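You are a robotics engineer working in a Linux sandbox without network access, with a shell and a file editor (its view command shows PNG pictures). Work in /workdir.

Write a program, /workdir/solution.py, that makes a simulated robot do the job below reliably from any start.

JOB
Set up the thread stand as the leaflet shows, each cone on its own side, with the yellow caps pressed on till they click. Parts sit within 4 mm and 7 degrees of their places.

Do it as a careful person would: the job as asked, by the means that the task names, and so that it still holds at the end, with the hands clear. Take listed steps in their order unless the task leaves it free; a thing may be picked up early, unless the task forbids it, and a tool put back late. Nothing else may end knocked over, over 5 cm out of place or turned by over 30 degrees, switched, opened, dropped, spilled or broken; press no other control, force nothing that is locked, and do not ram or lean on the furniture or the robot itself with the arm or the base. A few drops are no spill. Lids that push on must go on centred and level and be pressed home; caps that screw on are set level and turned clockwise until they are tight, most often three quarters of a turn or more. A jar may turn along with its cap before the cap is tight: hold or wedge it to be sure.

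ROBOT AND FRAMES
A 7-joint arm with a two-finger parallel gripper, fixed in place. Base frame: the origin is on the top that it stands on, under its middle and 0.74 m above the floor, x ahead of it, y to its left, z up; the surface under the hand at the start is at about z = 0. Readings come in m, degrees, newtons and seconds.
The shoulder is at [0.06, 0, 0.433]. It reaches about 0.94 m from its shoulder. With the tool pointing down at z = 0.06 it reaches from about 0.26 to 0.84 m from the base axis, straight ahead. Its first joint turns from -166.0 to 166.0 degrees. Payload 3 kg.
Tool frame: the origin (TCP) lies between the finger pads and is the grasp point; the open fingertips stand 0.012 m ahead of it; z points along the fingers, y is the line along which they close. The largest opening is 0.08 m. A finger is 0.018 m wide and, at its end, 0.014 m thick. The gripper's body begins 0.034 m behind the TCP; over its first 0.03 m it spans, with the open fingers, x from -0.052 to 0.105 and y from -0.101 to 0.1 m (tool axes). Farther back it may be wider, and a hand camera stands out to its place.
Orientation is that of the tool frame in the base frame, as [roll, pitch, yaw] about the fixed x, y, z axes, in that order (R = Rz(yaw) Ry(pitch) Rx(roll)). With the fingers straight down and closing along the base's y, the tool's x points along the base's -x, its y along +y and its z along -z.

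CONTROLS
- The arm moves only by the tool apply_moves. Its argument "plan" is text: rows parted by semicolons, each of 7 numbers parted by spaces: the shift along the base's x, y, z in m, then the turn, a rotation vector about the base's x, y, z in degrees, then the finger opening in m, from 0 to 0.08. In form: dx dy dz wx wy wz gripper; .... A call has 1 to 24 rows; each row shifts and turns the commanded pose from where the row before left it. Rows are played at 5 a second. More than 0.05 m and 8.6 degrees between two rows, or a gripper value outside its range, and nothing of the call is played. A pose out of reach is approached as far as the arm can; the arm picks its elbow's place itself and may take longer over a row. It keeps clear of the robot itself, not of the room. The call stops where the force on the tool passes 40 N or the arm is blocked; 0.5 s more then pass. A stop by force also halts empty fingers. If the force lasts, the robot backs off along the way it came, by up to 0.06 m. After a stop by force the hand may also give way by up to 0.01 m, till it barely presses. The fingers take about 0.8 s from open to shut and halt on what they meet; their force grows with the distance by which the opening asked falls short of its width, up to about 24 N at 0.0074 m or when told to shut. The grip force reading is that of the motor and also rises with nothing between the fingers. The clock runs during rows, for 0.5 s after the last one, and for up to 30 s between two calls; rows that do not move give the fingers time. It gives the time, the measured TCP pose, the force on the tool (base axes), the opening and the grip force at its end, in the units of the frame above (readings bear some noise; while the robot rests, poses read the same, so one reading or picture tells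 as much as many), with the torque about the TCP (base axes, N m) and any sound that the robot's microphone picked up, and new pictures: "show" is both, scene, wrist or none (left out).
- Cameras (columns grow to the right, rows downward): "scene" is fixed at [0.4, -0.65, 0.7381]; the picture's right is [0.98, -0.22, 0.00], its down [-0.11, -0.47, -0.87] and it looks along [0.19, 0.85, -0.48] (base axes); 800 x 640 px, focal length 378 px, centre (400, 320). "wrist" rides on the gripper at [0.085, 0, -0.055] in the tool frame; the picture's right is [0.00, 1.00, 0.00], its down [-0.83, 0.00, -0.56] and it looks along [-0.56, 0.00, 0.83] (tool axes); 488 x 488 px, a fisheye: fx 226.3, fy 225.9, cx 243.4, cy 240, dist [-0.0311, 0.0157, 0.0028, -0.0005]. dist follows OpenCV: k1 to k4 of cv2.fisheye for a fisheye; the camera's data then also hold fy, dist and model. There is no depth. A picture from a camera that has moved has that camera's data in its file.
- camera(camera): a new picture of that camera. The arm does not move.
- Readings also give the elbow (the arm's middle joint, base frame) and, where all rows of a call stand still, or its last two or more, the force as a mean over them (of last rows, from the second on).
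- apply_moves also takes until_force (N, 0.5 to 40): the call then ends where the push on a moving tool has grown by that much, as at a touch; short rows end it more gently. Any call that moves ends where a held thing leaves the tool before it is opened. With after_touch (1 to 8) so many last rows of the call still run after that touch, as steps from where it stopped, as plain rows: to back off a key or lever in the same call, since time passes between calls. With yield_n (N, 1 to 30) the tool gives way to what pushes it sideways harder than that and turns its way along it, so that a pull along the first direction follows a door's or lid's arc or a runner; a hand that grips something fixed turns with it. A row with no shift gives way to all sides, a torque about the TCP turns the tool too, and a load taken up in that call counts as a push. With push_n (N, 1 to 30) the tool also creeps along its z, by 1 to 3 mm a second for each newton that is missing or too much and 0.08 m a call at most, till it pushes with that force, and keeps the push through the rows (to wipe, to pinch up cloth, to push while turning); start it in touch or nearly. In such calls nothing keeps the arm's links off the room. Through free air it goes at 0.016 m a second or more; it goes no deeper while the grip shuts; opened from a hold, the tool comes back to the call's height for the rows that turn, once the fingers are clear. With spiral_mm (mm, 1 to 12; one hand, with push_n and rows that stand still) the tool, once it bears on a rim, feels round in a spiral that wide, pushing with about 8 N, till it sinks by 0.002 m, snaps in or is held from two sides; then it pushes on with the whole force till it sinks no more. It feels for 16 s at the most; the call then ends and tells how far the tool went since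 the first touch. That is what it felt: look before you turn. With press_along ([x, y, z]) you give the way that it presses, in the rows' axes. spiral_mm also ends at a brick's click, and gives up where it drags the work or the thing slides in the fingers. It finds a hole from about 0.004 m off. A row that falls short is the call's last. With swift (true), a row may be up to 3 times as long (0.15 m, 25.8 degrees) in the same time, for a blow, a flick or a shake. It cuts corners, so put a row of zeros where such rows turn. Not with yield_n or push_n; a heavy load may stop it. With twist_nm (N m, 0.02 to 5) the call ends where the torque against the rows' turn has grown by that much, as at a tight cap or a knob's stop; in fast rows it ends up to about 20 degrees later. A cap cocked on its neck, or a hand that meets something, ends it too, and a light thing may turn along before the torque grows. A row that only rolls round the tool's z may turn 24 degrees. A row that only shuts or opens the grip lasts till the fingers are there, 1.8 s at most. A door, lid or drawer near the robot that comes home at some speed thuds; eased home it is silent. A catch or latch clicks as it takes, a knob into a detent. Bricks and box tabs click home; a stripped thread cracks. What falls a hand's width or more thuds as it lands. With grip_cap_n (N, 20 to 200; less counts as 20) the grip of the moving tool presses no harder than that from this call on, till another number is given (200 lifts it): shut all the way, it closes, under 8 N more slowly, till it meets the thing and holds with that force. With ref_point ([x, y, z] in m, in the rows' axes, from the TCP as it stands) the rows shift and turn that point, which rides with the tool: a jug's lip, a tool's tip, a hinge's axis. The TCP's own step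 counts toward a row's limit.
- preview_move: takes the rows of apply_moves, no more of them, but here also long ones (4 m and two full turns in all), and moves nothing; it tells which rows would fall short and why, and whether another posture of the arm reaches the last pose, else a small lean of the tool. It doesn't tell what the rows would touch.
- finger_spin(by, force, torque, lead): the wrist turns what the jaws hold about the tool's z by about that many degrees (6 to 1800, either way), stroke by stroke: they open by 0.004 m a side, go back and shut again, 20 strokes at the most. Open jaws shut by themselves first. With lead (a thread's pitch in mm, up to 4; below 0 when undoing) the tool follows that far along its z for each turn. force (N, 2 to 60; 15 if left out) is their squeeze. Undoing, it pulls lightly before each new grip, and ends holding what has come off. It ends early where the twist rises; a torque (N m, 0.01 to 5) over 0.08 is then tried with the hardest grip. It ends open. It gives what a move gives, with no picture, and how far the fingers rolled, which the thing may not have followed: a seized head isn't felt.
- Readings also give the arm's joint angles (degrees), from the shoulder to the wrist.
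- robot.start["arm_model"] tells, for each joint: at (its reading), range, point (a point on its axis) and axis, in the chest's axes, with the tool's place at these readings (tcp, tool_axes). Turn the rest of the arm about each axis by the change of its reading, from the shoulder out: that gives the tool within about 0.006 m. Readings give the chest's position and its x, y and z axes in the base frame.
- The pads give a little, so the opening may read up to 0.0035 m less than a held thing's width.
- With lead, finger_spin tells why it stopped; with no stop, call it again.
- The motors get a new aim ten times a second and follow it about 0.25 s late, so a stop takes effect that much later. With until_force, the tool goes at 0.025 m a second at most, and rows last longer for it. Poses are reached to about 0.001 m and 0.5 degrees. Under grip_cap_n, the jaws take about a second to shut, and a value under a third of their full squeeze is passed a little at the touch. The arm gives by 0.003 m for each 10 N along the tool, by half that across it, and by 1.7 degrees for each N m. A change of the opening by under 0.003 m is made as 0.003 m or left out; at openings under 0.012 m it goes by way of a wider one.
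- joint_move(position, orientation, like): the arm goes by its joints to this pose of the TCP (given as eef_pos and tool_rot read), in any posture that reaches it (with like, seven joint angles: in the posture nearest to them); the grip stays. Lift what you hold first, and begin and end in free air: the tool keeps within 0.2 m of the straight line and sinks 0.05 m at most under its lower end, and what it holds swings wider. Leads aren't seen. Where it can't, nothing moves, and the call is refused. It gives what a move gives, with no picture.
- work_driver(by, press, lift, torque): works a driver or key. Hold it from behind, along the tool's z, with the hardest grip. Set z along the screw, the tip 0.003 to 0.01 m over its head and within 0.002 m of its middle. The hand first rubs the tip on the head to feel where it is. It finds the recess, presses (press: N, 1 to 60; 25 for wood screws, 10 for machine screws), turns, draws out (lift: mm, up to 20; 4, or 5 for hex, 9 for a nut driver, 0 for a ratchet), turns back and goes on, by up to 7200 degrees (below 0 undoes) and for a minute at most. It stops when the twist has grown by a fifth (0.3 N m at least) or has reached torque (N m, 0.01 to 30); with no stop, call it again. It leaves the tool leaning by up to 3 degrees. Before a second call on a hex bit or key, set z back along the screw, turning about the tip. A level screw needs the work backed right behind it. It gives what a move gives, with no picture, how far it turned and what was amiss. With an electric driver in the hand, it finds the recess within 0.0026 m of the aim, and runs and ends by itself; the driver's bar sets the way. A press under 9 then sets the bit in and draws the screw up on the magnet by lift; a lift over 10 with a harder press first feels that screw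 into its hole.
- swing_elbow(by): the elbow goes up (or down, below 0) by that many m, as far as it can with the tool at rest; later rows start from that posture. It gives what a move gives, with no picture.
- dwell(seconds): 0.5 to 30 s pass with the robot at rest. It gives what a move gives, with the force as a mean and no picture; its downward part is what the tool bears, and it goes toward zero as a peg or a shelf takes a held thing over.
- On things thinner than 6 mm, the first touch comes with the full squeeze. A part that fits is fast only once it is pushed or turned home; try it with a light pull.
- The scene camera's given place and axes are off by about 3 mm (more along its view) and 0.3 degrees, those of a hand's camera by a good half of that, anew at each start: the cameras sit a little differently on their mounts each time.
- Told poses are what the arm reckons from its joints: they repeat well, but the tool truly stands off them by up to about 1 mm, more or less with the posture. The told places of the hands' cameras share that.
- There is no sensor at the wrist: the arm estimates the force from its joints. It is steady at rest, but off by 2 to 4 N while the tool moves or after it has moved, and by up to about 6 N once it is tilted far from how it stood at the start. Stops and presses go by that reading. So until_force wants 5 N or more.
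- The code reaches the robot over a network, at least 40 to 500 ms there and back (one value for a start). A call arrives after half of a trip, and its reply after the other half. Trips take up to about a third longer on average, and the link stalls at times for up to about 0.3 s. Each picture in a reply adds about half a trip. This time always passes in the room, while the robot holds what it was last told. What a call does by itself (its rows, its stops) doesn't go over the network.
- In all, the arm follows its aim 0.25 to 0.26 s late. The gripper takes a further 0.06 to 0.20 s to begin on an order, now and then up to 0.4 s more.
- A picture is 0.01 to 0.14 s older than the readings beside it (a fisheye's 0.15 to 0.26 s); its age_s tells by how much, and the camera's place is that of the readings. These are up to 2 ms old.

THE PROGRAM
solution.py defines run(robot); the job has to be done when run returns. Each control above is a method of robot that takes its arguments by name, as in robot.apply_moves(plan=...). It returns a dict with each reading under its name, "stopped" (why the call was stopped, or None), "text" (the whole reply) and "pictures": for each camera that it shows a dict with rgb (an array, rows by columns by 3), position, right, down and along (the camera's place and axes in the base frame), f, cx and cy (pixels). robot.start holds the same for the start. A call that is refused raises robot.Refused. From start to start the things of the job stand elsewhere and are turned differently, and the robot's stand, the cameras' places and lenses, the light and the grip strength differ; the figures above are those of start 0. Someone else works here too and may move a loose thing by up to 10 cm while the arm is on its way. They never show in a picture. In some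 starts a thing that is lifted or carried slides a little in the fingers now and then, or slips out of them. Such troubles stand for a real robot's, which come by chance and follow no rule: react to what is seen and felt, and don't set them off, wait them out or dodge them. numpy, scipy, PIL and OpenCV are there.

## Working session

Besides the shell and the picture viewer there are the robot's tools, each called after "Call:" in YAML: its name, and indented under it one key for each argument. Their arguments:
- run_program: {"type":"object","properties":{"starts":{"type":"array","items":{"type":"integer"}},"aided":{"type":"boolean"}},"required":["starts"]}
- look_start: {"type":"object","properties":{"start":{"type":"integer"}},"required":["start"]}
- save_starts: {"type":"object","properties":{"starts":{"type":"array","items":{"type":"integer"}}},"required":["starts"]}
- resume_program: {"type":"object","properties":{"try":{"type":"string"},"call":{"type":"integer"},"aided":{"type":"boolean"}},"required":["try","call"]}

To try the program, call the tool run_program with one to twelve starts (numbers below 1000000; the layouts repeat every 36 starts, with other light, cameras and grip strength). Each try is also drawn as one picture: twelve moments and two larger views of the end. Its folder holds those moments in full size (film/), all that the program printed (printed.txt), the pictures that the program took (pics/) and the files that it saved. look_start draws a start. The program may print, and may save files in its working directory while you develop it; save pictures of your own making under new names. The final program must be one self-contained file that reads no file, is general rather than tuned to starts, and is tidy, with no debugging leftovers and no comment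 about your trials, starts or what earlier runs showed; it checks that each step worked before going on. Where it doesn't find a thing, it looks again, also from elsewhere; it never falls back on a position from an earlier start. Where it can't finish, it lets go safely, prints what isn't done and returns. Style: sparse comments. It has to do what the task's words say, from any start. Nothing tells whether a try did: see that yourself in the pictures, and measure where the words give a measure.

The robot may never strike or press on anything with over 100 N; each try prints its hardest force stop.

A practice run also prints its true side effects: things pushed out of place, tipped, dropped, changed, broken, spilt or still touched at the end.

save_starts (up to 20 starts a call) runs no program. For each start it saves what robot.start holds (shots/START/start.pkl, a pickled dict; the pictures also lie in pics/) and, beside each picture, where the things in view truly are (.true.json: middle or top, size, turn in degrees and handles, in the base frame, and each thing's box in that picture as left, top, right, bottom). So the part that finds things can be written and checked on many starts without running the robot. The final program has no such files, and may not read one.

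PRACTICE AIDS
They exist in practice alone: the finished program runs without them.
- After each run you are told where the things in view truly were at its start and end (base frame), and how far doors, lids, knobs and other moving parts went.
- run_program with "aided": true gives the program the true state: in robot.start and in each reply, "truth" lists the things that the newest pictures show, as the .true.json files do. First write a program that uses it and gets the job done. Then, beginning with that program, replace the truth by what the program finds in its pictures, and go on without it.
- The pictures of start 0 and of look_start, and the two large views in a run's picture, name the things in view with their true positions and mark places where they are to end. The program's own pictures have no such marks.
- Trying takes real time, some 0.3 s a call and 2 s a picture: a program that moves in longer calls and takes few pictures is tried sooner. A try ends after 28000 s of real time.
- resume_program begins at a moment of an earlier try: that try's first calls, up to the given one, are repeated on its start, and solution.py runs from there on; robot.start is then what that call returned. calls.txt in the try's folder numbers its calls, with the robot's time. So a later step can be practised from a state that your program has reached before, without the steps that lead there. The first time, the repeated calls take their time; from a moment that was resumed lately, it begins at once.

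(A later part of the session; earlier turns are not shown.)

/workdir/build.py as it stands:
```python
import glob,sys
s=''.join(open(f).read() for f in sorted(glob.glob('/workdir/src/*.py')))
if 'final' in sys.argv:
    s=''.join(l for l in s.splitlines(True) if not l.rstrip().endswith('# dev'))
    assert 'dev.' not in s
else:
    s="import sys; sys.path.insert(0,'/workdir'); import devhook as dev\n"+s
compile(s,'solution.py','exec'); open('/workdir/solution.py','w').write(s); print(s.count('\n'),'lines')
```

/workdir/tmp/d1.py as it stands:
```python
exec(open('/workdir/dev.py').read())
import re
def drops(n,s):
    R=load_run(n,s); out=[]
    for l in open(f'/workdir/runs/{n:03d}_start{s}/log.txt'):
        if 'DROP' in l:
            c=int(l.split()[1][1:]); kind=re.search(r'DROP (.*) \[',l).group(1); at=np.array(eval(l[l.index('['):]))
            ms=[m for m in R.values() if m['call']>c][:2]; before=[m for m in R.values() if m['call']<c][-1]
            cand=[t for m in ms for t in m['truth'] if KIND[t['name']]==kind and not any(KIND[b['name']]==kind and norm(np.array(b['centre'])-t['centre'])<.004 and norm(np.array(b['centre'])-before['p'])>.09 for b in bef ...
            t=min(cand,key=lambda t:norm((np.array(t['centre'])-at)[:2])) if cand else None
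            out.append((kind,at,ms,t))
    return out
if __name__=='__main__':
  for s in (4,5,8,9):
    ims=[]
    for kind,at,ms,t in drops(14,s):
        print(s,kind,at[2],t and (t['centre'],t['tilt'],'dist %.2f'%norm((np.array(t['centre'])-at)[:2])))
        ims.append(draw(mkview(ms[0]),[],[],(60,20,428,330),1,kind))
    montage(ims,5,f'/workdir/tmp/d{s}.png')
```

```bash
cd /workdir; cat src/e_scene.py src/f_plan.py
```

```text
# ---------------------------------------------------------------- what is where

COUNTS = {"leaflet": 1, "spindle tray": 1, "cone tray": 1, "foot": 1, "red cone": 1, "blue cone": 1,
          "holder": 2, "cap": 2, "guide": 1, "spindle": 2, "mast": 1}
FLOORS = {"spindle tray": 0.004, "cone tray": 0.004, "foot": 0.01}
RODS = {"spindle": ROUND_SLEEVES, "mast": SQUARE_SLEEVE[None]}
CREDIBLE = {"leaflet": 0.3, "spindle tray": 0.35, "cone tray": 0.3, "foot": 0.4, "spindle": 0.18, "mast": 0.22}
RESTING_LEANS = {"red cone": (0, 95, 180), "blue cone": (0, 95, 180), "holder": (0, 90, 137, 180), "cap": (0, 90, 180),
                 "guide": (0, 167, -90), "spindle": (90,), "mast": (90,)}
PROPPED_LEANS = {"red cone": (15, 80, 110), "blue cone": (15, 80, 110), "holder": (15, 35, 160), "cap": (25, 155),
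                 "guide": (12, -12, 180), "spindle": (70, 82, 98, 110), "mast": (70, 82, 98, 110)}


def credible(kind):
    return CREDIBLE.get(kind, 0.42)


def all_yaws(kind):
    return np.arange(0, SHAPES[kind].symmetry or 1, 10)


def best_first(found):
    return sorted(found, key=lambda f: -f[0])


def in_sleeves(kind, tray, views, others):
    """Poses of rods that would stand in the tray's sleeves, with their agreements."""
    found = []
    for sleeve in RODS[kind]:
        rod = Thing(kind, tray.at(MM * sleeve * [1, 1, 0]) + FLOORS[tray.kind] * UP, tray.R, 0.012)
        fit(rod, views, others, spread(1, 1, 0, 1, 1), 2.5, pivot=rod.at(rod.pivot * UP))
        found.append((agreement(rod, views, others)[0], rod))
    return found


class Scene:
    """The things that are known, and as ghosts those that weren't seen again where they had been."""

    def __init__(self):
        self.things, self.ghosts, self.held = [], [], None

    def all(self, kind):
        return [t for t in self.things if t.kind == kind]

    def missing(self):
        return [kind for kind, count in COUNTS.items() if len(self.all(kind)) + (kind == self.held) < count]

    def others(self, *these):
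        return [t for t in self.things if t not in these]

    def points(self, *without):
        return np.concatenate([STAND] + [t.at(t.shape.points) for t in self.others(*without) + self.ghosts])

    def support(self, p):
        """The tray or foot under a point, if any, and the height of the floor there."""
        for t in self.things:
            if t.kind in FLOORS and (abs((p - t.p) @ t.R) < t.shape.box[1])[:2].all():
                return t, t.p[2] + FLOORS[t.kind]
        return None, 0.0

    def resting(self, kind, place, R):
        thing = Thing(kind, place - R @ SHAPES[kind].centre, R)
        thing.p[2] = 0 if thing.big else thing.p[2] + self.support(place)[1] - thing.lowest
        return thing

    def can_rest(self, thing, propped):
        """Whether the thing stays out of the floors and touches one, with something under it if it needs a prop."""
        corners = thing.at(thing.shape.corners)
        height = min(p[2] - self.support(p)[1] for p in corners[np.argsort(corners[:, 2])[::4]])
        if not propped:
            return abs(height) < 0.005
        points, own = self.points(), thing.at(thing.shape.points)
        points = points[(points[:, 2] > 0.006) & (norm(points - thing.middle) < thing.shape.radius + 0.01)]
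        return height > -0.005 and norm(points[:, None] - own).min(initial=1) < 0.011

    def free_spots(self, *without):
        """The roomiest places on the trays and on the table between them and the robot."""
        floors = [t for t in self.things if t.kind in FLOORS]
        hull = cv2.convexHull(np.vstack([SHOULDER] + [t.at(t.shape.corners) for t in floors])[:, :2].astype(np.float32))
        points, rated = self.points(*without), []
        for x, y in grid(span(0, 0.8, 0.04), span(-0.8, 0.8, 0.04)):
            if cv2.pointPolygonTest(hull, (x, y), True) > 0.04:
                base, floor = self.support(np.array([x, y, 0]))
                room = norm(points[points[:, 2] > floor + 0.001, :2] - [x, y]).min()
                if room > 0.05 and (base is None or base.kind != "foot"):
                    rated.append((min(room, 0.1) + 0.02 * bool(base) - abs(np.hypot(x, y) - 0.53) / 5, [x, y, floor]))
        return np.array([spot for _, spot in best_first(rated)[:10]]).reshape(-1, 3)

    def add(self, thing):
        if not thing.big and thing.base is None:
            thing.base = self.support(thing.middle)[0]
        self.things.append(thing)
        self.ghosts = [t for t in self.ghosts if t.kind in self.missing()]

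    def lose(self, thing):
        self.things.remove(thing)
        self.ghosts.append(thing)

    def move(self, thing, pose, riders=False):
        """Give the thing a new pose; what is fitted to it goes along, and with riders all that rests on it."""
        for rider in self.things:
            if rider.base is thing and (riders or rider.fitted):
                moved = rider.within(thing.p, thing.R).out_of(pose.p, pose.R)
                rider.p, rider.R = moved.p, moved.R
        thing.p, thing.R = pose.p, pose.R

    def refined(self, thing, views, reach=4.0):
        """The thing's pose fitted to the views within the freedom that it has, and its agreement."""
        trial, others = thing.copy(), self.others(thing)
        turns = 3 if thing.shape.symmetry or thing.lean > 8 else 0
        if thing.pivot is None:
            fit(trial, views, others, spread(4, 4, rz=turns), reach, pivot=trial.middle)
        else:
            fit(trial, views, others, spread(0.8, 0.8, 0.3, 1.5, 1.5, turns), reach, pivot=trial.at(thing.pivot * UP))
        return agreement(trial, views, others)[0], trial

    def in_view(self, thing, views, share):
        near = [v for v in views if norm(thing.middle - v.origin) < 0.55 + thing.shape.radius]
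        return agreement(thing, near, self.things)[1] > share

    def shows(self, thing, view):
        """Whether the view shows the thing well, and where it is known to be."""
        if not self.in_view(thing, [view], 0.4):
            return False
        score, pose = self.refined(thing, [view])
        return score > credible(thing.kind) and norm(pose.middle - thing.middle) < 0.008

    def follow(self, thing, views, share=0.3, margin=0.0):
        """Update a thing's pose from the views; tells whether it is there, or None if they can't show that."""
        if not self.in_view(thing, views, share):
            return None
        score, pose = self.refined(thing, views)
        dev.found("follow", pose, score, "" if score > credible(thing.kind) + margin else "DOUBT")  # dev
        if score < credible(thing.kind) + margin:
            return False
        if thing.kind == "foot" or not thing.big or self.in_view(thing, views, 0.7):
            self.move(thing, pose)
        return True

    def loose_near(self, point, radius):
        return [t for kind in COUNTS for t in self.all(kind)
                if not t.fitted and norm((t.middle - point)[:2]) < radius + t.shape.radius]

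    def relocate(self, thing, views):
        """Update a tray, the foot or the leaflet, searching around if it has been moved."""
        if self.follow(thing, views, 0.4, 0.08) is False:
            others = [t for t in self.others(thing) if t.base is not thing]
            score, pose = settle(thing, views, others, 0.114, 0.006, np.arange(-45, 46, 7.5), keep=3)[0]
            dev.found("  search", pose, score)  # dev
            if score > max(self.refined(thing, views)[0] + 0.1, credible(thing.kind) + 0.05):
                self.move(thing, pose, riders=True)

    def recheck(self, views, point):
        """Update the loose things round a point; those that aren't plainly in their places count as missing again."""
        for thing in self.loose_near(point, 0.17):
            if thing.big:
                self.relocate(thing, views)
            elif self.follow(thing, views, 0.45, 0.08 if thing.kind == "guide" else 0.15) is False:
                self.lose(thing)

    def upright(self, kind, place, views):
        thing = self.resting(kind, place, np.eye(3))
        radius = 0.006 if kind in RODS else max(0.015, thing.shape.radius * 0.55)
        score, pose = settle(thing, views, self.things, radius, radius / 6, all_yaws(kind), keep=3)[0]
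        if kind == "spindle tray" and score > credible(kind):
            pose = max((pose, Thing(kind, pose.p, rot(2, 180) @ pose.R)),
                       key=lambda tray: sum(f[0] for rod in RODS for f in in_sleeves(rod, tray, views, self.things)))
        return score, pose

    def fallen(self, kind, place, direction, views):
        """The way of lying about near a place that explains the most edges, and its agreement."""
        found = [(-np.inf, 0.0, self.resting(kind, place, np.eye(3)))]
        for lean in RESTING_LEANS[kind] + PROPPED_LEANS[kind]:
            thing = self.resting(kind, place, rot(0, lean))
            radius = max(0.018, thing.shape.radius * 0.55)
            if kind in RODS:
                step, yaws = 0.003, direction + 90 + grid((0, 180), span(-9, 9, 3)).sum(1)
            else:
                step, yaws = radius / 6, np.arange(0, thing.shape.symmetry or (360 if lean % 180 else 1), 15)
            for _, flat in settle(thing, views, self.things, radius, step, yaws, keep=2):
                free = flat.copy()
                fit(free, views, self.things, spread(5, 5, 5, 7, 7, 5), 4, pivot=free.middle, rounds=3)
                for pose, propped in ((flat, lean in PROPPED_LEANS[kind]), (free, True)):
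                    if self.can_rest(pose, propped) and not self.overlaps(pose):
                        score, _, edges = agreement(pose, views, self.things)
                        score -= 0.05 * propped
                        found.append(((score - 0.8 * credible(kind)) * edges, score, pose))
        return best_first(found)[0][1:]

    def candidates(self, kind, views, near, radius):
        """Poses for a thing of the kind with their agreements: upright ones, or any within the radius of a place."""
        ghosts = [self.refined(t, views) for t in self.ghosts if t.kind == kind and self.in_view(t, views, 0.3)]
        found = [(score + 0.04, pose) for score, pose in ghosts]
        any_pose = near is not None and kind in RESTING_LEANS
        if kind in RODS:
            found += [f for tray in self.all("spindle tray") for f in in_sleeves(kind, tray, views, self.things)]
            if not any_pose:
                return found
            standing = settle(self.resting(kind, near, np.eye(3)), views, self.things, 0.111, 0.003, all_yaws(kind)[::3])
            found.append(self.upright(kind, standing[0][1].middle, views))
        size, tried = SHAPES[kind].radius, []
        for view in views:
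            patches = [(place, direction) for place, direction in blobs(kind, view, self.things)
                       if not any_pose or norm(place - near) < radius and amid_table(place, size + 0.015, views, self.things)]
            for place, direction in patches[:4]:
                if all(norm(place - other) > max(0.008, size / 5) for other in tried):
                    tried.append(place)
                    found.append(self.fallen(kind, place, direction, views) if any_pose else self.upright(kind, place, views))
        return found

    def overlaps(self, thing):
        if thing.big:
            return any(t.big and norm((t.middle - thing.middle)[:2]) < 0.15 for t in self.things)
        return any(t.contains(thing.at(thing.shape.core)).mean() > 0.12 for t in self.things)

    def discover(self, views, near=None, radius=np.inf):
        """Look for the missing things in the views; returns those that were found."""
        new = []
        for kind in self.missing():
            for score, thing in best_first(self.candidates(kind, views, near, radius)):
                needed = 0.33 if kind in RODS and thing.pivot is None else credible(kind)
                take = score > needed and kind in self.missing() and not self.overlaps(thing)
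                dev.found("discover", thing, score, take)  # dev
                if take:
                    self.add(thing)
                    new.append(thing)
        return new


def rod_slide(rod, view):
    """How far up its axis a held rod is off, by the dark line at the foot of its tip."""
    across = view.tool_R[:, 1]
    facing = np.cross(across, rod.R[:, 2])
    facing *= np.sign(facing @ (view.origin - rod.p))
    angles = np.radians(span(-55, 55, 5))[:, None]
    ring = 0.004 * (np.sin(angles) * across + (np.cos(angles) if rod.kind == "spindle" else 1) * facing)
    slides = np.arange(-0.024, 0.014, 0.00025)
    line = rod.at((rod.shape.solids[0].corners[:, 2].max() + slides[:, None]) * UP)
    light = np.log(sample(view.rgb, view.project(line[:, None] + ring)).mean(-1) + 20)
    below, above = light[:-10] - light[4:-6], light[10:] - light[4:-6]
    dips = np.percentile(below + np.minimum(above, 0.3 * below), 35, axis=1) - abs(slides[4:-6])
    dev.log("   rod slide", round(slides[4 + dips.argmax()] * 1000, 1), round(dips.max(), 2))  # dev
    return slides[4 + dips.argmax()] if dips.max() > 0.1 else 0.0


def pose_in_hand(load, view, others, expected):
    """The held part's pose in the tool frame, after any slide or swing between the pads, and its agreement."""
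    p, R = view.tool_p, view.tool_R
    is_rod = load.kind in RODS
    view.carried = []

    def fitted(pose):
        axes = np.column_stack([np.cross(R[:, 1], pose.R[:, 2]), R[:, 1], pose.R[:, 2]])
        along, swing = (0.3, 0.2) if is_rod else (1.5, 1.0 if load.kind == "guide" else 0.4)
        fit(pose, [view], others, spread(0.15, 0.7, along, 0.3, swing, 0.7 * bool(load.shape.symmetry)), 3, axes, p)
        return agreement(pose, [view], others)[0], pose

    held = load.out_of(p, R)
    if is_rod:
        held.p += rod_slide(held, view) * held.R[:, 2]
    score, best = fitted(held)
    dev.found("held", best, score)  # dev
    if not is_rod:
        slides, trials = np.arange(-0.02, 0.0121, 0.0005), []
        for pitch in span(-24, 24, 3) if load.kind == "guide" or score < expected - 0.2 else (0,):
            trial = load.out_of(p, R @ rot(1, pitch))
            scores = sweep(trial, [view], others, slides[:, None] * UP, 0.001, UP) - 3 * abs(slides) - abs(pitch) / 200
            trial.p += slides[scores.argmax()] * UP
            trials.append((scores.max(), trial))
        other, slid = best_first([fitted(trial) for _, trial in best_first(trials)[:3]])[0]
        if other > score + 0.07:
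            dev.found("  slid", slid, other)  # dev
            score, best = other, slid
    view.carried = [best]
    return best.within(p, R), score


# ---------------------------------------------------------------- planning

class Hold:
    """A way to grip a part, in mm in its own frame: the point between the pads, the width there,
    the hand's yaws that suit it, and the height that the fingertips must stay above."""

    def __init__(self, point, width, cost=0, yaws=range(0, 360, 15), above=-np.inf):
        self.point, self.width, self.above = MM * np.array(point), MM * width, MM * above
        self.cost, self.yaws = cost, np.array(yaws)


class Fitting:
    """How a part is fitted, in mm: its seat's height over the table, how far above the seat it meets the socket
    or rod that takes it, and from how far above that the camera sees both."""

    def __init__(self, seat, depth, hover, *holds):
        self.seat, self.depth, self.hover, self.holds = MM * seat, MM * depth, MM * hover, holds


SQUARE = (0, 90, 180, 270)
CONE_FITTING = Fitting(38, 97, 65, Hold((0, 0, 66), 42), Hold((0, 0, 16), 50, 4))
FITTINGS = {
    "spindle": Fitting(10, 18, 35, Hold((0, 0, 100), 12), Hold((0, 0, 72), 12, 1.5)),
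    "holder": Fitting(28, 107, 65, Hold((0, 0, 20), 24, above=12), Hold((0, 0, 5), 56, 3)),
    "red cone": CONE_FITTING,
    "blue cone": CONE_FITTING,
    "cap": Fitting(123, 12, 35, Hold((0, 0, 10), 26)),
    "mast": Fitting(10, 26, 35, Hold((0, 0, 146), 12, 0, SQUARE), Hold((0, 0, 105), 12, 1.5, SQUARE)),
    "guide": Fitting(165, 18, 35, Hold((0, -2, 10), 24, 0, (0, 180)), Hold((0, 0, 10), 20, 1, (90, 270), above=8)),
}
SITES = {"left": ROUND_SOCKETS[0], "right": ROUND_SOCKETS[1], "back": SQUARE_SOCKET}
APPROACH = 0.11

Grasp = namedtuple("Grasp", "cost posture part hold tilt opening number", defaults=[None] * 6)
Placing = namedtuple("Placing", "cost posture pose", defaults=[None] * 2)


def seat_on(foot, kind, site):
    seat = Thing(kind, MM * SITES[site] * [1, 1, 0] + FITTINGS[kind].seat * UP, np.eye(3)).out_of(foot.p, foot.R)
    seat.base, seat.pivot = foot, 0.022 - FITTINGS[kind].seat
    return seat


def grasp_poses(scene, part, hold, tilt, opening):
    """Tool poses that grip the part with that tilt against its axis, and how far the floor lifts them off it."""
    tips = box_corners(hand_boxes(opening)[6::2] * [0.9, 1, 1]).T
    local = tool_axes(hold.yaws, tilt)
    along = np.maximum(hold.above - hold.point[2] - (local[:, 2] @ tips).min(1), 0)
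    p, R = part.at(hold.point + along[:, None] * UP), part.R @ local
    floor = scene.support(part.at(hold.point))[1]
    rise = np.maximum(floor + 0.0015 - p[:, 2] - (R[:, 2] @ tips).min(1), 0)
    return p + rise[:, None] * UP, R, rise


def centred(load, hold):
    """A part's pose in the tool frame once the pads have squared and centred it."""
    axis = load.R[:, 2]
    R = turn(np.cross(axis, unit(axis * [1, 0, 1]))) @ load.R
    if load.shape.symmetry:
        R = R @ rot(2, wrap(heading(R[1]), 90))
    return Thing(load.kind, load.at(hold.point) * [1, 0, 1] - R @ hold.point, R)


def shortfall(load):
    """How far above its seat a part has to be let go, as the rod through it would meet the palm."""
    if load.kind in RODS:
        return 0.0
    lengths = span(0, FITTINGS[load.kind].depth, 0.001)
    tips, margin = load.at(lengths[:, None] * UP)[:, None], [0.007, 0.007, 0.004]
    hits = ((tips > HAND_BOXES[:, 0] - margin) & (tips < HAND_BOXES[:, 1] + margin)).all(2).any(1)
    return lengths[-1] - lengths[hits].min(initial=lengths[-1])


def plan_fit(load, width, seat, points, near):
    """The cheapest way to bring a part that is held like this down to its seat."""
    fitting, short = FITTINGS[load.kind], shortfall(load)
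    turns = seat.R @ rot(2, np.arange(0, 360, load.shape.symmetry or 15))
    R = turns @ load.R.T
    p = seat.p + short * UP - R @ load.p
    boxes = hand_boxes(min(width + 0.018, 0.08))
    strokes = np.tile((fitting.depth - short + fitting.hover) * UP, (len(p), 1))
    cost, postures = rate_strokes(p, R, strokes, hand_clearance(p, R, boxes, points) + 0.003, boxes, points, near)
    return Placing(cost.min(), postures[cost.argmin()], Thing(load.kind, seat.p, turns[cost.argmin()]))


def plan_rest(load, width, spots, points, near):
    """The cheapest way to set a held part down on one of the spots, as upright as the hand allows."""
    if not len(spots):
        return Placing(np.inf)
    boxes = hand_boxes(min(width + 0.018, 0.08))
    options = grid(np.arange(len(spots)), np.arange(0, 360, 30))
    places, raised = spots[options[:, 0]], points[points[:, 2] > 0.005]
    upright = np.degrees(np.arctan2(load.R[0, 2], -load.R[2, 2]))
    for lean in sorted(range(-144, 145, 8), key=abs):
        if abs(wrap(upright + lean)) > 92:
            continue
        R = tool_axes(options[:, 1], upright + lean)
        lowest = min((load.at(load.shape.corners) @ R[0, 2]).min(), (box_corners(boxes[6:]) @ R[0, 2]).min() - 0.001)
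        p = places - (R @ load.middle) * [1, 1, 0] - lowest * UP
        gap = np.minimum(hand_clearance(p, R, boxes[:6], points), hand_clearance(p, R, boxes[6:], raised, -np.inf))
        cost, postures = rate_strokes(p, R, np.tile(0.07 * UP, (len(p), 1)), gap - 0.004, boxes, points, near)
        cost += options[:, 0] / 5
        if np.isfinite(cost.min()):
            best = cost.argmin()
            return Placing(cost[best] + abs(lean) / 6, postures[best], load.out_of(p[best], R[best]))
    return Placing(np.inf)


def plan_pick(scene, part, steepest, sequel, near):
    """The cheapest grasp of a part, tilted against it by steepest at most; sequel rates what is done with it then."""
    points = scene.points(part, part.base if part.base and part.base.kind in RODS else None)
    own = part.at(part.shape.points)
    options = [(hold.cost + extra + (abs(tilt) + abs(part.lean - abs(tilt))) / 40, hold, tilt, min(hold.width + spare, 0.08))
               for hold in FITTINGS[part.kind].holds for tilt in span(-steepest, steepest, 15)
               for spare, extra in ((0.024, 0), (0.011, 3))]
    best = Grasp(np.inf)
    for least, hold, tilt, opening in sorted(options, key=lambda option: option[0]):
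        if best.cost < least + 1:
            break
        p, R, rise = grasp_poses(scene, part, hold, tilt, opening)
        numbers = np.nonzero((rise < 0.011) & (R[:, 2, 2] < -0.42))[0]
        if not len(numbers):
            continue
        p, R, boxes = p[numbers], R[numbers], hand_boxes(opening)
        raised = points[points[:, 2] > scene.support(part.at(hold.point))[1] + 0.001]
        jaws = np.concatenate([boxes[6:], [boxes[6] * [1, 0, 1] + [[0, -opening / 2, 0], [0, opening / 2, 0]]]])
        gap = np.minimum(hand_clearance(p, R, boxes[:6], points), hand_clearance(p, R, jaws, raised, -np.inf) + 0.001)
        gap = np.minimum(gap, hand_clearance(p, R, boxes[:6], own) + 0.012)
        gap[hand_clearance(p, R, boxes, own, -np.inf) < 0.0005] = 0
        cost, postures = rate_strokes(p, R, APPROACH * way_out(R), gap, boxes, points, near)
        cost += least + (np.degrees(np.arccos(-R[:, 2, 2].clip(-1, 1))) - abs(part.lean - abs(tilt))) / 40
        for i in np.argsort(cost)[:2 if part.kind == "guide" else 1]:
            if cost[i] < best.cost:
                total = cost[i] + sequel(part, part.within(p[i], R[i]), hold.width) / 2
                if total < best.cost:
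                    best = Grasp(total, postures[i], part, hold, tilt, opening, numbers[i])
    return best
```

```bash
cd /workdir; cat src/g_job.py
```

```text
# ---------------------------------------------------------------- the job

LEAFLET_STEPS = [("spindle", "left"), ("spindle", "right"), ("holder", "left"), ("holder", "right"),
                 ("red cone", "left"), ("blue cone", "right"), ("cap", "left"), ("cap", "right"),
                 ("mast", "back"), ("guide", "back")]
SWEEPS = (((-60, -20, 20, 60), 0.5), ((-80, -40, 0, 40, 80), 0.42), ((-70, -35, 0, 35, 70), 0.6))
SLIDE_ON = ("holder", "red cone", "blue cone")
TOUCH = 8
# Offsets at which a part is tried on a rim, along and across the camera's line of sight.
PECKS = sorted(0.0026 * grid(range(-5, 6), range(-2, 3)) @ [[1, 0], [0.5, 0.866]], key=lambda v: norm(v * [1, 1.5]))[:19]


class Job:
    def __init__(self, robot):
        self.arm, self.scene = Arm(robot), Scene()
        self.mount = Mount(robot.start["pictures"]["wrist"], self.arm.p, self.arm.R)
        self.stacks = {site: [] for site in SITES}
        self.balance = self.load = self.hold = None
        self.match, self.misses = 0.0, 0

    @property
    def foot(self):
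        return self.scene.all("foot")[0]

    def is_done(self, kind, site):
        return any(part.kind == kind for part in self.stacks[site])

    def carry(self, load):
        self.load, self.scene.held = load, load and load.kind

    # ------------------------------------------------------------ looking

    def look(self):
        picture = self.arm.picture()
        view = View(picture, self.arm.p, self.arm.R, self.arm.width, self.mount, self.balance)
        view.carried = [self.load.out_of(self.arm.p, self.arm.R)] if self.load else []
        self.balance = view.balance
        dev.view(self, view, picture)  # dev
        return view

    def travel(self, goal):
        path = route(self.arm.q, goal, self.arm.width, self.load, self.scene.points())
        if path is None:
            raise Trouble("there is no free way for the arm")
        dev.log("travel", len(path), np.round(goal))  # dev
        dev.sabotage(self, path)  # dev
        for q in path:
            if not self.arm.swing(q):
                raise Trouble("the arm was stopped on its way")

    def look_at(self, point, distance, side=None):
        """Pictures of a point from a free place, towards that heading from it if one is given: one, or none."""
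        sides = np.arange(0, 360, 30) if side is None else side + span(-30, 30, 15)
        options = grid(sides, (0, 50, -50, 180), (-15, 0, 20, 40), (1, 1.25, 1.6))
        back = rot(2, options[:, 0]) @ rot(1, 22) @ UP
        R = tool_axes(options[:, 0] + 180 + options[:, 1], options[:, 2])
        askew = norm(back + R @ rot(1, -20) @ UP)
        cost = 8 * askew ** 2 + abs(options[:, 2]) / 25 + 3 * (options[:, 3] - 1)
        cost += 0 if side is None else abs(options[:, 0] - side) / 30
        p, R, cost = (v[askew < 0.45] for v in (point - R @ CAMERA + back * distance * options[:, 3:], R, cost))
        points = self.scene.points()
        q, strain = best_postures(p, R, points, self.arm.q)
        cost += np.where(carrying_clearance(p, R, 0.08, self.load, points) > 0.04, strain, np.inf)
        if np.isinf(cost.min()):
            return []
        self.travel(q[cost.argmin()])
        return [self.look()]

    def circle(self, point, distance):
        """Pictures of a point from three sides."""
        first = heading(self.arm.R[:, 0])
        way = 120 if self.arm.q[6] < -45 else -120
        return [view for side in (first, first - way, first + way) for view in self.look_at(point, distance, side)]

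    def overview(self, bearings, radius):
        """Pictures of the table from high above."""
        views = []
        for bearing in sorted(bearings, reverse=bool(self.arm.q[0] > 0)):
            p = SHOULDER * [1, 1, 0] + rot(2, bearing) @ [radius, 0, 0.48]
            self.travel(best_postures(p[None], tool_axes(bearing, 0)[None], STAND, self.arm.q)[0][0])
            views.append(self.look())
        return views

    def survey(self):
        """Find all things; returns the views that it took."""
        self.arm.slide(np.r_[self.arm.p[:2], max(self.arm.p[2], 0.45)])
        views = []
        for bearings, radius in SWEEPS:
            views += self.overview(bearings, radius)
            self.scene.discover(views[-len(bearings):])
            if "leaflet" in self.scene.missing():
                continue
            for tray in self.scene.all("cone tray") + self.scene.all("spindle tray"):
                close = self.look_at(tray.p + 0.03 * UP, 0.3)
                self.scene.recheck(close, tray.p)
                self.scene.discover(close)
                views += close
            if not self.scene.missing():
                break
        if {"leaflet", "foot"} & set(self.scene.missing()):
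            raise Trouble("can't find the " + ", ".join(self.scene.missing()))
        return views

    def calibrate(self, views):
        """Find how the camera sits on its mount, with more pictures of the foot from all round."""
        bearing = heading(self.foot.p - SHOULDER)
        for side, distance in ((0, 0.2), (-90, 0.16), (180, 0.24), (90, 0.2)):
            close = self.look_at(self.foot.p, distance, bearing + side)
            self.scene.relocate(self.foot, close)
            views += close
        sightings = []
        for thing in self.scene.things:
            if thing.kind not in ("leaflet", "spindle", "mast", "guide"):
                seen = [v for v in views if self.scene.shows(thing, v)]
                sightings += [(thing, seen)] if len(seen) > 1 else []
        if sightings:
            calibrate(self.mount, sightings, self.scene.things)
        for thing, seen in sightings:  # dev
            dev.found("calibrated", thing, agreement(thing, seen, self.scene.things)[0], len(seen))  # dev
        dev.log("mount", np.round(self.mount.error * np.r_[[1000] * 3, [57.3] * 3], 2))  # dev

    def verify(self, found):
        """Look closely at things that have just been found, as they may lie otherwise or be something else."""
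        for thing in found:
            place = thing.middle
            views = self.circle(place, 0.18)
            if views and thing in self.scene.things:
                self.scene.lose(thing)
                self.scene.recheck(views, place)
                self.scene.discover(views, place, 0.15)

    def search(self, kind, site):
        """Bring the scene up to date round the hand, and search the table if a part of that kind is missing."""
        place = self.arm.p * [1, 1, 0]
        views = self.circle(place, 0.32)
        self.scene.recheck(views, place)
        if kind in self.scene.missing() and norm(place - seat_on(self.foot, kind, site).p * [1, 1, 0]) < 0.12:
            if self.on_site(kind, site, views) and self.secure(kind, site, False):
                return
        before = [t.middle for t in self.scene.ghosts]
        found = self.scene.discover(views, place, 0.3)
        self.verify([t for t in found if not t.big and all(norm(t.middle - p) > 0.004 for p in before)])
        for bearings, radius in SWEEPS[1:]:
            if kind in self.scene.missing():
                self.verify([t for t in self.scene.discover(self.overview(bearings, radius), place) if not t.big])

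    def watch_load(self):
        """Look again, and find how the part lies in the fingers."""
        view = self.look()
        if self.arm.width < self.hold.width / 2:
            raise Trouble(f"the {self.load.kind} slipped out")
        self.load, self.match = pose_in_hand(self.load, view, self.scene.things, self.match)
        dev.log("load", np.round(self.load.p * 1000, 1), np.round(self.load.R[:, 2], 3), self.arm.width)  # dev
        return view

    def watch_stand(self, view):
        planned = self.foot.copy()
        seen = [self.scene.follow(t, [view]) for t in [self.foot] + [t for t in self.scene.things if t.fitted]]
        if seen[0] is False and seen.count(True) < 2 or seen.count(False) > seen.count(True) + 1 or has_moved(planned, self.foot):
            raise Trouble("the foot isn't where it was")

    # ------------------------------------------------------------ taking a part

    def fitting_plan(self, load, width, site, *without):
        points = self.scene.points(*without, *self.stacks[site][:1])
        return plan_fit(load, width, seat_on(self.foot, load.kind, site), points, self.arm.q)

    def choose(self, kind, site):
        """A grasp from which the part can be fitted, or else set down more upright. Parts by the foot go first."""
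        loose = [t for t in self.scene.all(kind) if not t.fitted]
        if not loose:
            raise Trouble(f"no {kind} is in sight")

        def fit_cost(part, load, width):
            return self.fitting_plan(load, width, site, part).cost

        def rest_cost(part, load, width):
            return plan_rest(load, width, self.scene.free_spots(part), self.scene.points(part), self.arm.q).cost

        in_the_way = [t for t in loose if norm((t.middle - self.foot.p)[:2]) < 0.13]
        for parts in filter(None, (in_the_way, loose)):
            for steepest, sequel in ((90, fit_cost), (180, rest_cost)):
                grasp = min((plan_pick(self.scene, t, steepest, sequel, self.arm.q) for t in parts), key=lambda g: g.cost)
                if np.isfinite(grasp.cost):
                    return grasp
        raise Trouble(f"the {kind} can't be gripped where it is")

    def pick(self, grasp, wary):
        """Go to a part, check that all is as planned, grip it and lift it. If wary, its neighbours are checked too."""
        arm, scene, part, hold = self.arm, self.scene, grasp.part, grasp.hold
        dev.log("pick", part.kind, "cost", round(grasp.cost, 2), "tilt", grasp.tilt, "hold", hold.point * 1000, grasp.opening, "lean", round(part.lean))  # dev
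        planned, views = part.copy(), []
        arm.grip(0.08)
        self.travel(grasp.posture)
        for distance in (0.045, 0):
            views.append(self.look())
            if scene.follow(part, views[-1:], 0.2) is False or has_moved(planned, part):
                raise Trouble(f"the {part.kind} isn't where it was")
            for other in scene.loose_near(part.middle, 0.15) if distance else []:
                if other is not part and scene.follow(other, views, 0.55) is False and wary:
                    raise Trouble(f"the {other.kind} isn't where it was")
            scene.move(part, scene.refined(part, views, 2.5)[1])
            dev.found("aim", part, 0)  # dev
            p, R, _ = (v[grasp.number] for v in grasp_poses(scene, part, hold, grasp.tilt, grasp.opening))
            arm.opening = grasp.opening
            goal = p + distance * way_out(R)
            if not arm.slide(goal, R, until_force=TOUCH) and norm(arm.p - goal) > 0.003:
                raise Trouble(f"the hand met something on its way to the {part.kind}")
        score, pose = scene.refined(part, [self.look()], 3)
        dev.found("between", pose, score)  # dev
        load = (pose if score > credible(part.kind) else part).within(arm.p, arm.R)
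        arm.grip(0)
        dev.log("gripped", arm.width, "in tool", np.round(load.p * 1000, 1))  # dev
        if not -0.005 < arm.width - hold.width < 0.0015:
            raise Trouble(f"the fingers didn't close on the {part.kind} alone")
        scene.things.remove(part)
        self.carry(centred(load, hold))
        self.hold, self.match, self.misses = hold, score, 0
        threaded = part.base is not None and part.base.kind in RODS
        if not arm.shift((0.05 + threaded * (part.base.top[2] - part.p[2] if threaded else 0)) * UP, step=0.01):
            raise Trouble(f"the {part.kind} didn't come along")

    # ------------------------------------------------------------ placing a part

    def bring(self, point, R, step=0.03):
        """Move the held part to a pose, as far as it goes without touching."""
        tool = R @ self.load.R.T
        arrived = self.arm.slide(point - tool @ self.load.p, tool, step, until_force=TOUCH)
        if self.arm.slipped:
            raise Trouble(f"the {self.load.kind} slipped out")
        return arrived

    def let_go(self):
        self.arm.relax()
        self.arm.grip(self.arm.width + 0.018)
        self.carry(None)
        self.arm.shift(0.03 * way_out(self.arm.R), step=0.015, until_force=15)
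        self.arm.shift(0.06 * UP)
        self.arm.grip(0.08)

    def set_down(self):
        """Put the held part on a free spot."""
        placing = plan_rest(self.load, self.hold.width, self.scene.free_spots(), self.scene.points(), self.arm.q)
        if np.isinf(placing.cost):
            raise Trouble(f"there is no room to put the {self.load.kind} down")
        dev.log("set down", round(placing.cost, 1), np.round(placing.pose.p, 3), round(placing.pose.lean))  # dev
        self.travel(placing.posture)
        self.bring(placing.pose.p + 0.015 * UP, placing.pose.R)
        self.bring(placing.pose.p - 0.003 * UP, placing.pose.R, 0.002)
        self.let_go()

    def mouth(self, kind, site):
        """Where the part's underside meets the socket or the rod's tip. A cone shows best where its spindle is."""
        stack = self.stacks[site]
        if not stack:
            return seat_on(self.foot, kind, site).at(FITTINGS[kind].depth * UP)
        guide = stack[-1] if kind == "cap" else stack[0]
        return guide.at((stack[0].top - guide.p)[2] * UP)

    def put(self, site):
        """Fit the held part and let it go; tells whether it was felt or heard to go home."""
        kind = self.load.kind
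        self.watch_load()
        placing = self.fitting_plan(self.load, self.hold.width, site)
        dev.log("put", kind, site, "cost", round(placing.cost, 2))  # dev
        if np.isinf(placing.cost) or self.misses >= 2:
            self.set_down()
            raise Trouble(f"the {kind} needs another grip")
        turned = self.foot.R.T @ placing.pose.R
        self.travel(placing.posture)
        self.watch_stand(self.watch_load())
        self.bring(self.mouth(kind, site) + 0.012 * UP, self.foot.R @ turned)
        view = self.watch_load()
        for thing in self.stacks[site] or [self.foot]:
            self.scene.follow(thing, [view])
        try:
            home = self.insert(site, self.foot.R @ turned)
        except Trouble:
            self.misses += 1
            raise
        self.let_go()
        return home

    def insert(self, site, R):
        """Lower the part into its place, trying nearby spots where it meets a rim."""
        arm, kind = self.arm, self.load.kind
        depth, short = FITTINGS[kind].depth, shortfall(self.load)
        seat, mouth = seat_on(self.foot, kind, site).p, self.mouth(kind, site)
        across = (R @ self.load.R.T)[:, 1]
        pecks = np.array(PECKS) @ [np.cross(across, UP), across]

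        def height():
            return self.load.out_of(arm.p, arm.R).p[2] - seat[2]

        def lower(to, offset, step=0.03):
            self.bring(seat + offset + (mouth - seat) * [1, 1, 0] * np.clip(to / depth, 0, 1) + to * UP, R, step)

        def rise(by):
            arm.shift(by * UP)

        def give_up(why):
            rise(depth + 0.03 - height())
            raise Trouble(f"the {kind} {why}")

        rim = depth
        for offset in list(pecks) + [pecks[0]]:
            lower(rim + 0.004, offset)
            lower(rim - 0.008, offset, 0.002)
            dev.log("peck", np.round(offset * 1000, 1), round(height() * 1000, 1), "of", round(depth * 1000), arm.force)  # dev
            if height() < rim - 0.0045:
                break
            rim = max(depth, height()) if height() < depth + 0.02 else rim
            rise(rim + 0.004 - height() if height() < rim + 0.002 else 0.003)
        else:
            give_up("won't go on")
        if kind == "cap":
            return self.push_till_click()
        for nudge_by in pecks[:7] * 0.4:
            lower(short or -0.004, offset + nudge_by, 0.005)
            dev.log("down", round(height() * 1000, 1), "short", round(short * 1000), arm.force)  # dev
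            if height() < short + 0.004 or kind in RODS:
                return height() < short + 0.004
            rise(0.003)
            lower(height(), offset)
        if height() > short + 0.02:
            give_up("is stuck")
        return False

    def push_till_click(self):
        clicks = self.arm.clicks
        for force in (26, 33):
            if self.arm.clicks == clicks:
                self.arm.shift(-0.016 * UP, step=0.001, until_force=force)
                dev.log("pressed", np.round(self.arm.p[2] * 1000, 1), self.arm.force, self.arm.clicks)  # dev
                self.arm.relax()
        return self.arm.clicks > clicks

    # ------------------------------------------------------------ checking a part

    def on_site(self, kind, site, views):
        """The part as the views show it on its site, at whatever height, or None."""
        part, others = seat_on(self.foot, kind, site), self.scene.things
        if kind not in RODS:
            part.p[:2] += (self.mouth(kind, site) - part.p)[:2] * (part.p[2] / (part.p[2] + FITTINGS[kind].depth))
            heights = span(0, FITTINGS[kind].depth, 0.001)
            part.p += heights[(sweep(part, views, others, heights[:, None] * UP, 0.001) - heights).argmax()] * UP
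        fit(part, views, others, spread(1, 1, 2, 1.5, 1.5, 3 * bool(part.shape.symmetry)), pivot=part.middle)
        score = agreement(part, views, others)[0]
        dev.found("on site", part, score, round((part.p[2] - FITTINGS[kind].seat) * 1000, 1))  # dev
        return part if score > credible(kind) else None

    def press_home(self, part, site):
        """Push a part down with the shut fingertips; tells whether it is home."""
        arm, seat = self.arm, seat_on(self.foot, part.kind, site)
        tips = Thing("cap", [0, 0, 0.012], DOWN)
        placing = plan_fit(tips, 0, Thing("cap", part.top, seat.R), self.scene.points(*self.stacks[site]), arm.q)
        if np.isinf(placing.cost):
            raise Trouble(f"the {part.kind} can't be reached to press it")
        self.scene.things.append(part)
        try:
            self.travel(placing.posture)
        finally:
            self.scene.things.remove(part)
        arm.grip(0)
        arm.slide(seat.top + 0.009 * UP + (part.top - seat.top) * [1, 1, 0], step=0.002, until_force=TOUCH)
        if part.kind == "cap":
            home = self.push_till_click()
        else:
            arm.shift(-0.008 * UP, step=0.001, until_force=12)
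            home = abs(arm.p[2] - 0.012 - seat.top[2]) < 0.0035
        dev.log("press home", home, round((arm.p[2] - 0.012 - seat.top[2]) * 1000, 1))  # dev
        arm.shift(0.07 * UP)
        arm.grip(0.08)
        return home

    def secure(self, kind, site, home):
        """Check that the part is on its site, and press it home unless it is known to be; tells whether it is fitted."""
        seat = seat_on(self.foot, kind, site)
        part = self.on_site(kind, site, [self.look()])
        if part is None or not home or part.p[2] > seat.p[2] + 0.004:
            views = self.circle(seat.middle, 0.2)
            self.scene.follow(self.foot, views)
            part = self.on_site(kind, site, views)
        if part is None:
            return False
        if kind in SLIDE_ON and part.p[2] > seat.p[2] + 0.005:
            part.base, part.pivot = self.stacks[site][0], None
            self.scene.add(part)
            return False
        if kind not in SLIDE_ON and not home:
            home = self.press_home(part, site)
            part = self.on_site(kind, site, [self.look()])
            if part is None or not home and (kind != "cap" or part.p[2] > seat.p[2] + 0.003):
                return False
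        seat = seat_on(self.foot, kind, site)
        seat.fitted = True
        self.scene.add(seat)
        self.stacks[site].append(seat)
        return True

    # ------------------------------------------------------------ the whole

    def back_off(self):
        self.arm.shift(np.zeros(3))
        if self.load and self.arm.width > self.hold.width / 2:
            self.arm.shift(0.02 * UP, until_force=15)
        elif self.arm.p[2] < 0.22:
            self.let_go()
        else:
            self.carry(None)
            self.arm.grip(0.08)

    def step(self, kind, site):
        for attempt in range(9):
            try:
                if attempt:
                    self.back_off()
                    self.search(kind, site)
                    if self.is_done(kind, site):
                        return True
                if not self.load:
                    self.pick(self.choose(kind, site), attempt == 0)
                if self.secure(kind, site, self.put(site)):
                    return True
                raise Trouble(f"the {kind} isn't in its place")
            except Trouble as trouble:
                print(f"{kind}, {site}: {trouble}")
                dev.log("TROUBLE", trouble, np.round(self.arm.p, 3))  # dev
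        self.back_off()
        if self.load:
            self.set_down()
        return False

    def review(self):
        """Look the stand over; parts that aren't on it any more are to be fitted again."""
        views = self.circle(self.foot.p + 0.08 * UP, 0.26)
        self.scene.relocate(self.foot, views)
        for stack in self.stacks.values():
            while stack and self.scene.follow(stack[-1], views) is False:
                self.scene.things.remove(stack.pop())

    def work(self):
        self.calibrate(self.survey())
        for _ in range(2):
            blocked = set()
            for kind, site in LEAFLET_STEPS:
                if not (self.is_done(kind, site) or site in blocked or self.step(kind, site)):
                    blocked.add(site)
            self.review()
            if blocked or all(self.is_done(*step) for step in LEAFLET_STEPS):
                break


def has_moved(before, now):
    return norm(now.middle - before.middle) > 0.01 or norm(turn_between(before.R, now.R)) > 0.15


def run(robot):
    dev.begin(robot)  # dev
    job = Job(robot)
    try:
        job.work()
    except Trouble as trouble:
        print(f"Stopped: {trouble}")
        job.back_off()
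    left = [f"{kind} ({site})" for kind, site in LEAFLET_STEPS if not job.is_done(kind, site)]
    print("Not fitted: " + ", ".join(left) if left else "The thread stand is set up.")
    dev.end(job)  # dev
```

```bash
cd /workdir; cat tmp/t5.py; cat dev.py; cat tmp/lg.sh; cat tmp/d2.py; python3 build.py
```

```text
exec(open('dev.py').read())
import sys
class FakeArm: q=np.array([0,0,0,120,0,60,0.])
for s in ([int(a) for a in sys.argv[1:]] or STARTS):
    d,T=start(s); j=Job.__new__(Job); j.arm=FakeArm(); j.scene=Scene(); j.scene.things=T; j.fitted={}; j.load=None
    if j.scene.missing(): print(s,'missing',j.scene.missing())
    out=[]; t0=time.time()
    for kind,site in LEAFLET_STEPS:
        loose=[t for t in j.scene.all(kind) if not t.fitted]
        if not loose or not j.scene.all('foot'): break
        (c,q,tilt,i),part=min(((j.plan_pick(t,site),t) for t in loose),key=lambda f:f[0][0])
        if np.isinf(c): out.append(kind+':NONE'); 
        else:
            r1=route(j.arm.q,q,.08,None,j.scene.points())
            p,R=(v[i] for v in grasps(part,tilt)); load=part.within(p,R); j.scene.things.remove(part)
            q2,ok=inverse((p+.05*UP)[None],R[None],q[None]); j.arm.q=q2[0]
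            c2,q3,yaw=j.plan_fit(load,site); r2=route(q2[0],q3,.03,load,j.scene.points()); j.arm.q=q3
            out.append('%s:%d/%.1f/%s%s'%(kind[:2],tilt,c,len(r1) if r1 else 'X',len(r2) if r2 else 'X'))
        seat=j.seat(kind,site); seat.fitted=True; j.fitted[kind,site]=seat; j.scene.things.append(seat)
    print(s,' '.join(out),'%.0fs'%(time.time()-t0),flush=True)
import json,pickle,os,glob,time
import numpy as np, cv2
KIND={'thread stand foot':'foot','cone spindle':'spindle','cone holder':'holder','red thread cone':'red cone','blue thread cone':'blue cone','guide mast':'mast','thread guide':'guide','spindle cap':'cap','thread stand leaflet':'leaflet','thread cone tray':'cone tray','spindle tray':'spindle tray'}
import sys; sys.path.insert(0,"/workdir"); import devhook as dev
for _f in sorted(glob.glob('/workdir/src/*.py')): exec(compile(open(_f).read(),_f,'exec'))
STARTS=[s for s in range(36) if os.path.exists(f'/workdir/shots/{s}/start.pkl')]
def to_things(T):
    out=[]
    for t in T:
        k=KIND[t['name']]; R=rot(2,t['yaw']); p=np.array([*t['centre'][:2],t['foot_top_z'][0]])
        if k=='guide': p+=R@[0,0.0271,0]
        th=Thing(k,p,R); th.raw=t; out.append(th)
    return out
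def start(s):
    d=pickle.load(open(f'/workdir/shots/{s}/start.pkl','rb'))
    T=json.load(open(f'/workdir/shots/{s}/pics/000_scene.true.json'))['things']
    for w in json.load(open(f'/workdir/shots/{s}/pics/000_wrist.true.json'))['things']:
        if not any(t['name']==w['name'] and t['centre']==w['centre'] for t in T): T.append(w)
    return d,to_things(T)
def montage(ims,cols,out):
    h=max(i.shape[0] for i in ims); w=max(i.shape[1] for i in ims)
    ims=[np.pad(i,((0,h-i.shape[0]),(0,w-i.shape[1]),(0,0))) for i in ims]
    while len(ims)%cols: ims.append(ims[0]*0)
    cv2.imwrite(out,np.vstack([np.hstack(ims[i:i+cols]) for i in range(0,len(ims),cols)]))
from scipy.spatial.transform import Rotation as Rot
def start_view(d,mount=None):
    return View(d['pictures']['wrist'],np.array(d['eef_pos']),Rot.from_euler('xyz',d['tool_rot'],degrees=True).as_matrix(),d['grip_width'],mount or Mount(d['pictures']['wrist'],np.array(d['eef_pos']),Rot.from_euler('xyz',d['tool_rot'],degrees=True).as_matrix()),None)
def draw(view,things,others,box=(0,0,488,400),k=2,text=''):
    im=cv2.resize(np.clip(view.rgb[box[1]:box[3],box[0]:box[2],::-1],0,255).astype(np.uint8),None,fx=k,fy=k,interpolation=cv2.INTER_CUBIC)
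    for t in things:
        o=Outline(t,view,others)
        for u,r in zip((view.project(t.at(o.local))-box[:2]+.5)*k-.5,o.rim): cv2.circle(im,(int(round(u[0])),int(round(u[1]))),0 if k<2 else 1,(255,0,255) if r else (255,255,0),-1)
    cv2.putText(im,text,(3,14),0,.5,(0,0,255),1); return im
def load_run(n,s='*'):
    d=glob.glob('/workdir/runs/%03d_start%s'%(n,s))[0]; f=open(d+'/views.pkl','rb'); out={}
    pics=sorted(glob.glob(d+'/pics/*_wrist.png'))
    while True:
        try: m=pickle.load(f)
        except EOFError: break
        out[m['n']]=m
    pics=pics[len(pics)-len(out):] if len(pics)>=len(out) else pics[1:]
    for m,p in zip(out.values(),pics): m['file']=p
    return out
def mkview(m,mount=None):
    if mount is None: mount=mkmount(m)
    pic=dict(m['pic']); pic['rgb']=cv2.imread(m['file'])[...,::-1].copy()
    return View(pic,m['p'],m['R'],m['width'],mount,m['balance'])
def mkthings(m):
    out=[]
    for k,p,R,f in m['things']:
        t=Thing(k,p,R); t.fitted=f; out.append(t)
    return out
def mkmount(m):
    mount=Mount(m['pic'],m['p'],m['R']); mount.error=m['mount'].copy()
    if 'place' in m: mount.place,mount.axes=m['place'],m['axes']
    return mount
#!/bin/bash
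# lg.sh run start [pattern-to-drop]
grep -v -E "${3:-follow|discover|-- view|travel|calibrated| aim | load |rod slide|between|gripped|put }" /workdir/runs/$(printf %03d $1)_start$2/log.txt | sed 's/stopped: stopped in row/stop row/; s/: the force on the tool changed by as much.*/ (touch)/' | cut -c1-125
exec(open('/workdir/tmp/d1.py').read().split("if __name__")[0])
import sys,devhook
devhook.F=None
ims=[]
for s in map(int,sys.argv[1:]):
    extra=[]
    for kind,at,ms,t in drops(14,s):
        sc=Scene(); sc.things=mkthings(ms[0])+extra
        for x in sc.things:
            if x.kind in RODS and x not in extra: x.pivot=.012
        for x in sc.all('foot'): x.p[2]=0
        views=[mkview(m) for m in ms]; t0=time.time()
        sc.recheck(views); lost=[g.kind for g in sc.ghosts]; t1=time.time()
        new=sc.discover(views,at*[1,1,0],0.3); t2=time.time()
        T=[x for m in ms for x in m['truth']]
        txt=[]
        for th in new:
            c=[x for x in T if KIND[x['name']]==th.kind]
            x=min(c,key=lambda x:norm(np.array(x['centre'])-th.middle)) if c else dict(centre=[0,0,0],tilt=-1)
            txt.append('%s %.2f e%s lean %.0f/%d'%(th.kind,agreement(th,views,sc.things)[0],np.round((th.middle-x['centre'])*1000).astype(int),th.lean,x['tilt']))
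        print(s,kind,'| lost',lost,'|','; '.join(txt),'| missing',sc.missing(),'%.0f+%.0fs'%(t1-t0,t2-t1),flush=True)
        extra=[x for x in sc.things if x in extra or x in new and (x.kind==kind)]
1790 lines
```

Call:
run_program:
  starts: [0]
  aided: true

```text
start 0: the program ran to its end; ended at 533 s after 301 calls; force stops 0; side effects: none; picture: runs/015_start0/film.png
truly, at the start (base frame, m): thread stand foot middle [0.226, 0.394, 0.018], turned -91.0 degrees; cone spindle middle [0.37, 0.712, 0.067], turned -107.0 degrees; cone holder middle [0.254, 0.726, 0.018], turned -107.0 degrees; red thread cone middle [0.374, 0.085, 0.044], turned -78.0 degrees; cone spindle middle [0.35, 0.645, 0.067], turned -107.0 degrees; cone holder middle [0.225, 0.63, 0.018], turned -107.0 degrees; blue thread cone middle [0.35, 0.192, 0.044], turned -78.0 degrees; guide mast middle [0.33, 0.578, 0.091], turned -107.0 degrees; thread guide middle [0.237, 0.111, 0.013], turned -78.0 degrees; spindle cap middle [0.273, 0.196, 0.013], turned -78.0 degrees; spindle cap middle [0.305, 0.049, 0.013], turned -78.0 degrees; thread stand leaflet middle [0.555, 0.39, 0.133], turned -90.0 degrees; thread cone tray middle [0.294, 0.124, 0.007], turned -78.0 degrees
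truly, at the end (base frame, m): thread stand foot middle [0.226, 0.394, 0.018], turned -91.0 degrees; cone holder middle [0.207, 0.34, 0.042], turned -107.0 degrees; red thread cone middle [0.21, 0.449, 0.078], turned -5.0 degrees; cone holder middle [0.21, 0.449, 0.042], turned -107.0 degrees; blue thread cone middle [0.207, 0.34, 0.078], turned -33.0 degrees; guide mast middle [0.265, 0.393, 0.097], turned -91.0 degrees; thread guide middle [0.237, 0.394, 0.171], turned -91.0 degrees; spindle cap middle [0.21, 0.449, 0.132], turned -79.0 degrees; spindle cap middle [0.207, 0.339, 0.132], turned 70.0 degrees; thread stand leaflet middle [0.555, 0.39, 0.133], turned -90.0 degrees; spindle tray middle [0.283, 0.665, 0.014], turned -107.0 degrees; thread cone tray middle [0.294, 0.124, 0.007], turned -78.0 degrees
blue cone, right: the blue cone isn't where it was
The thread stand is set up.
```

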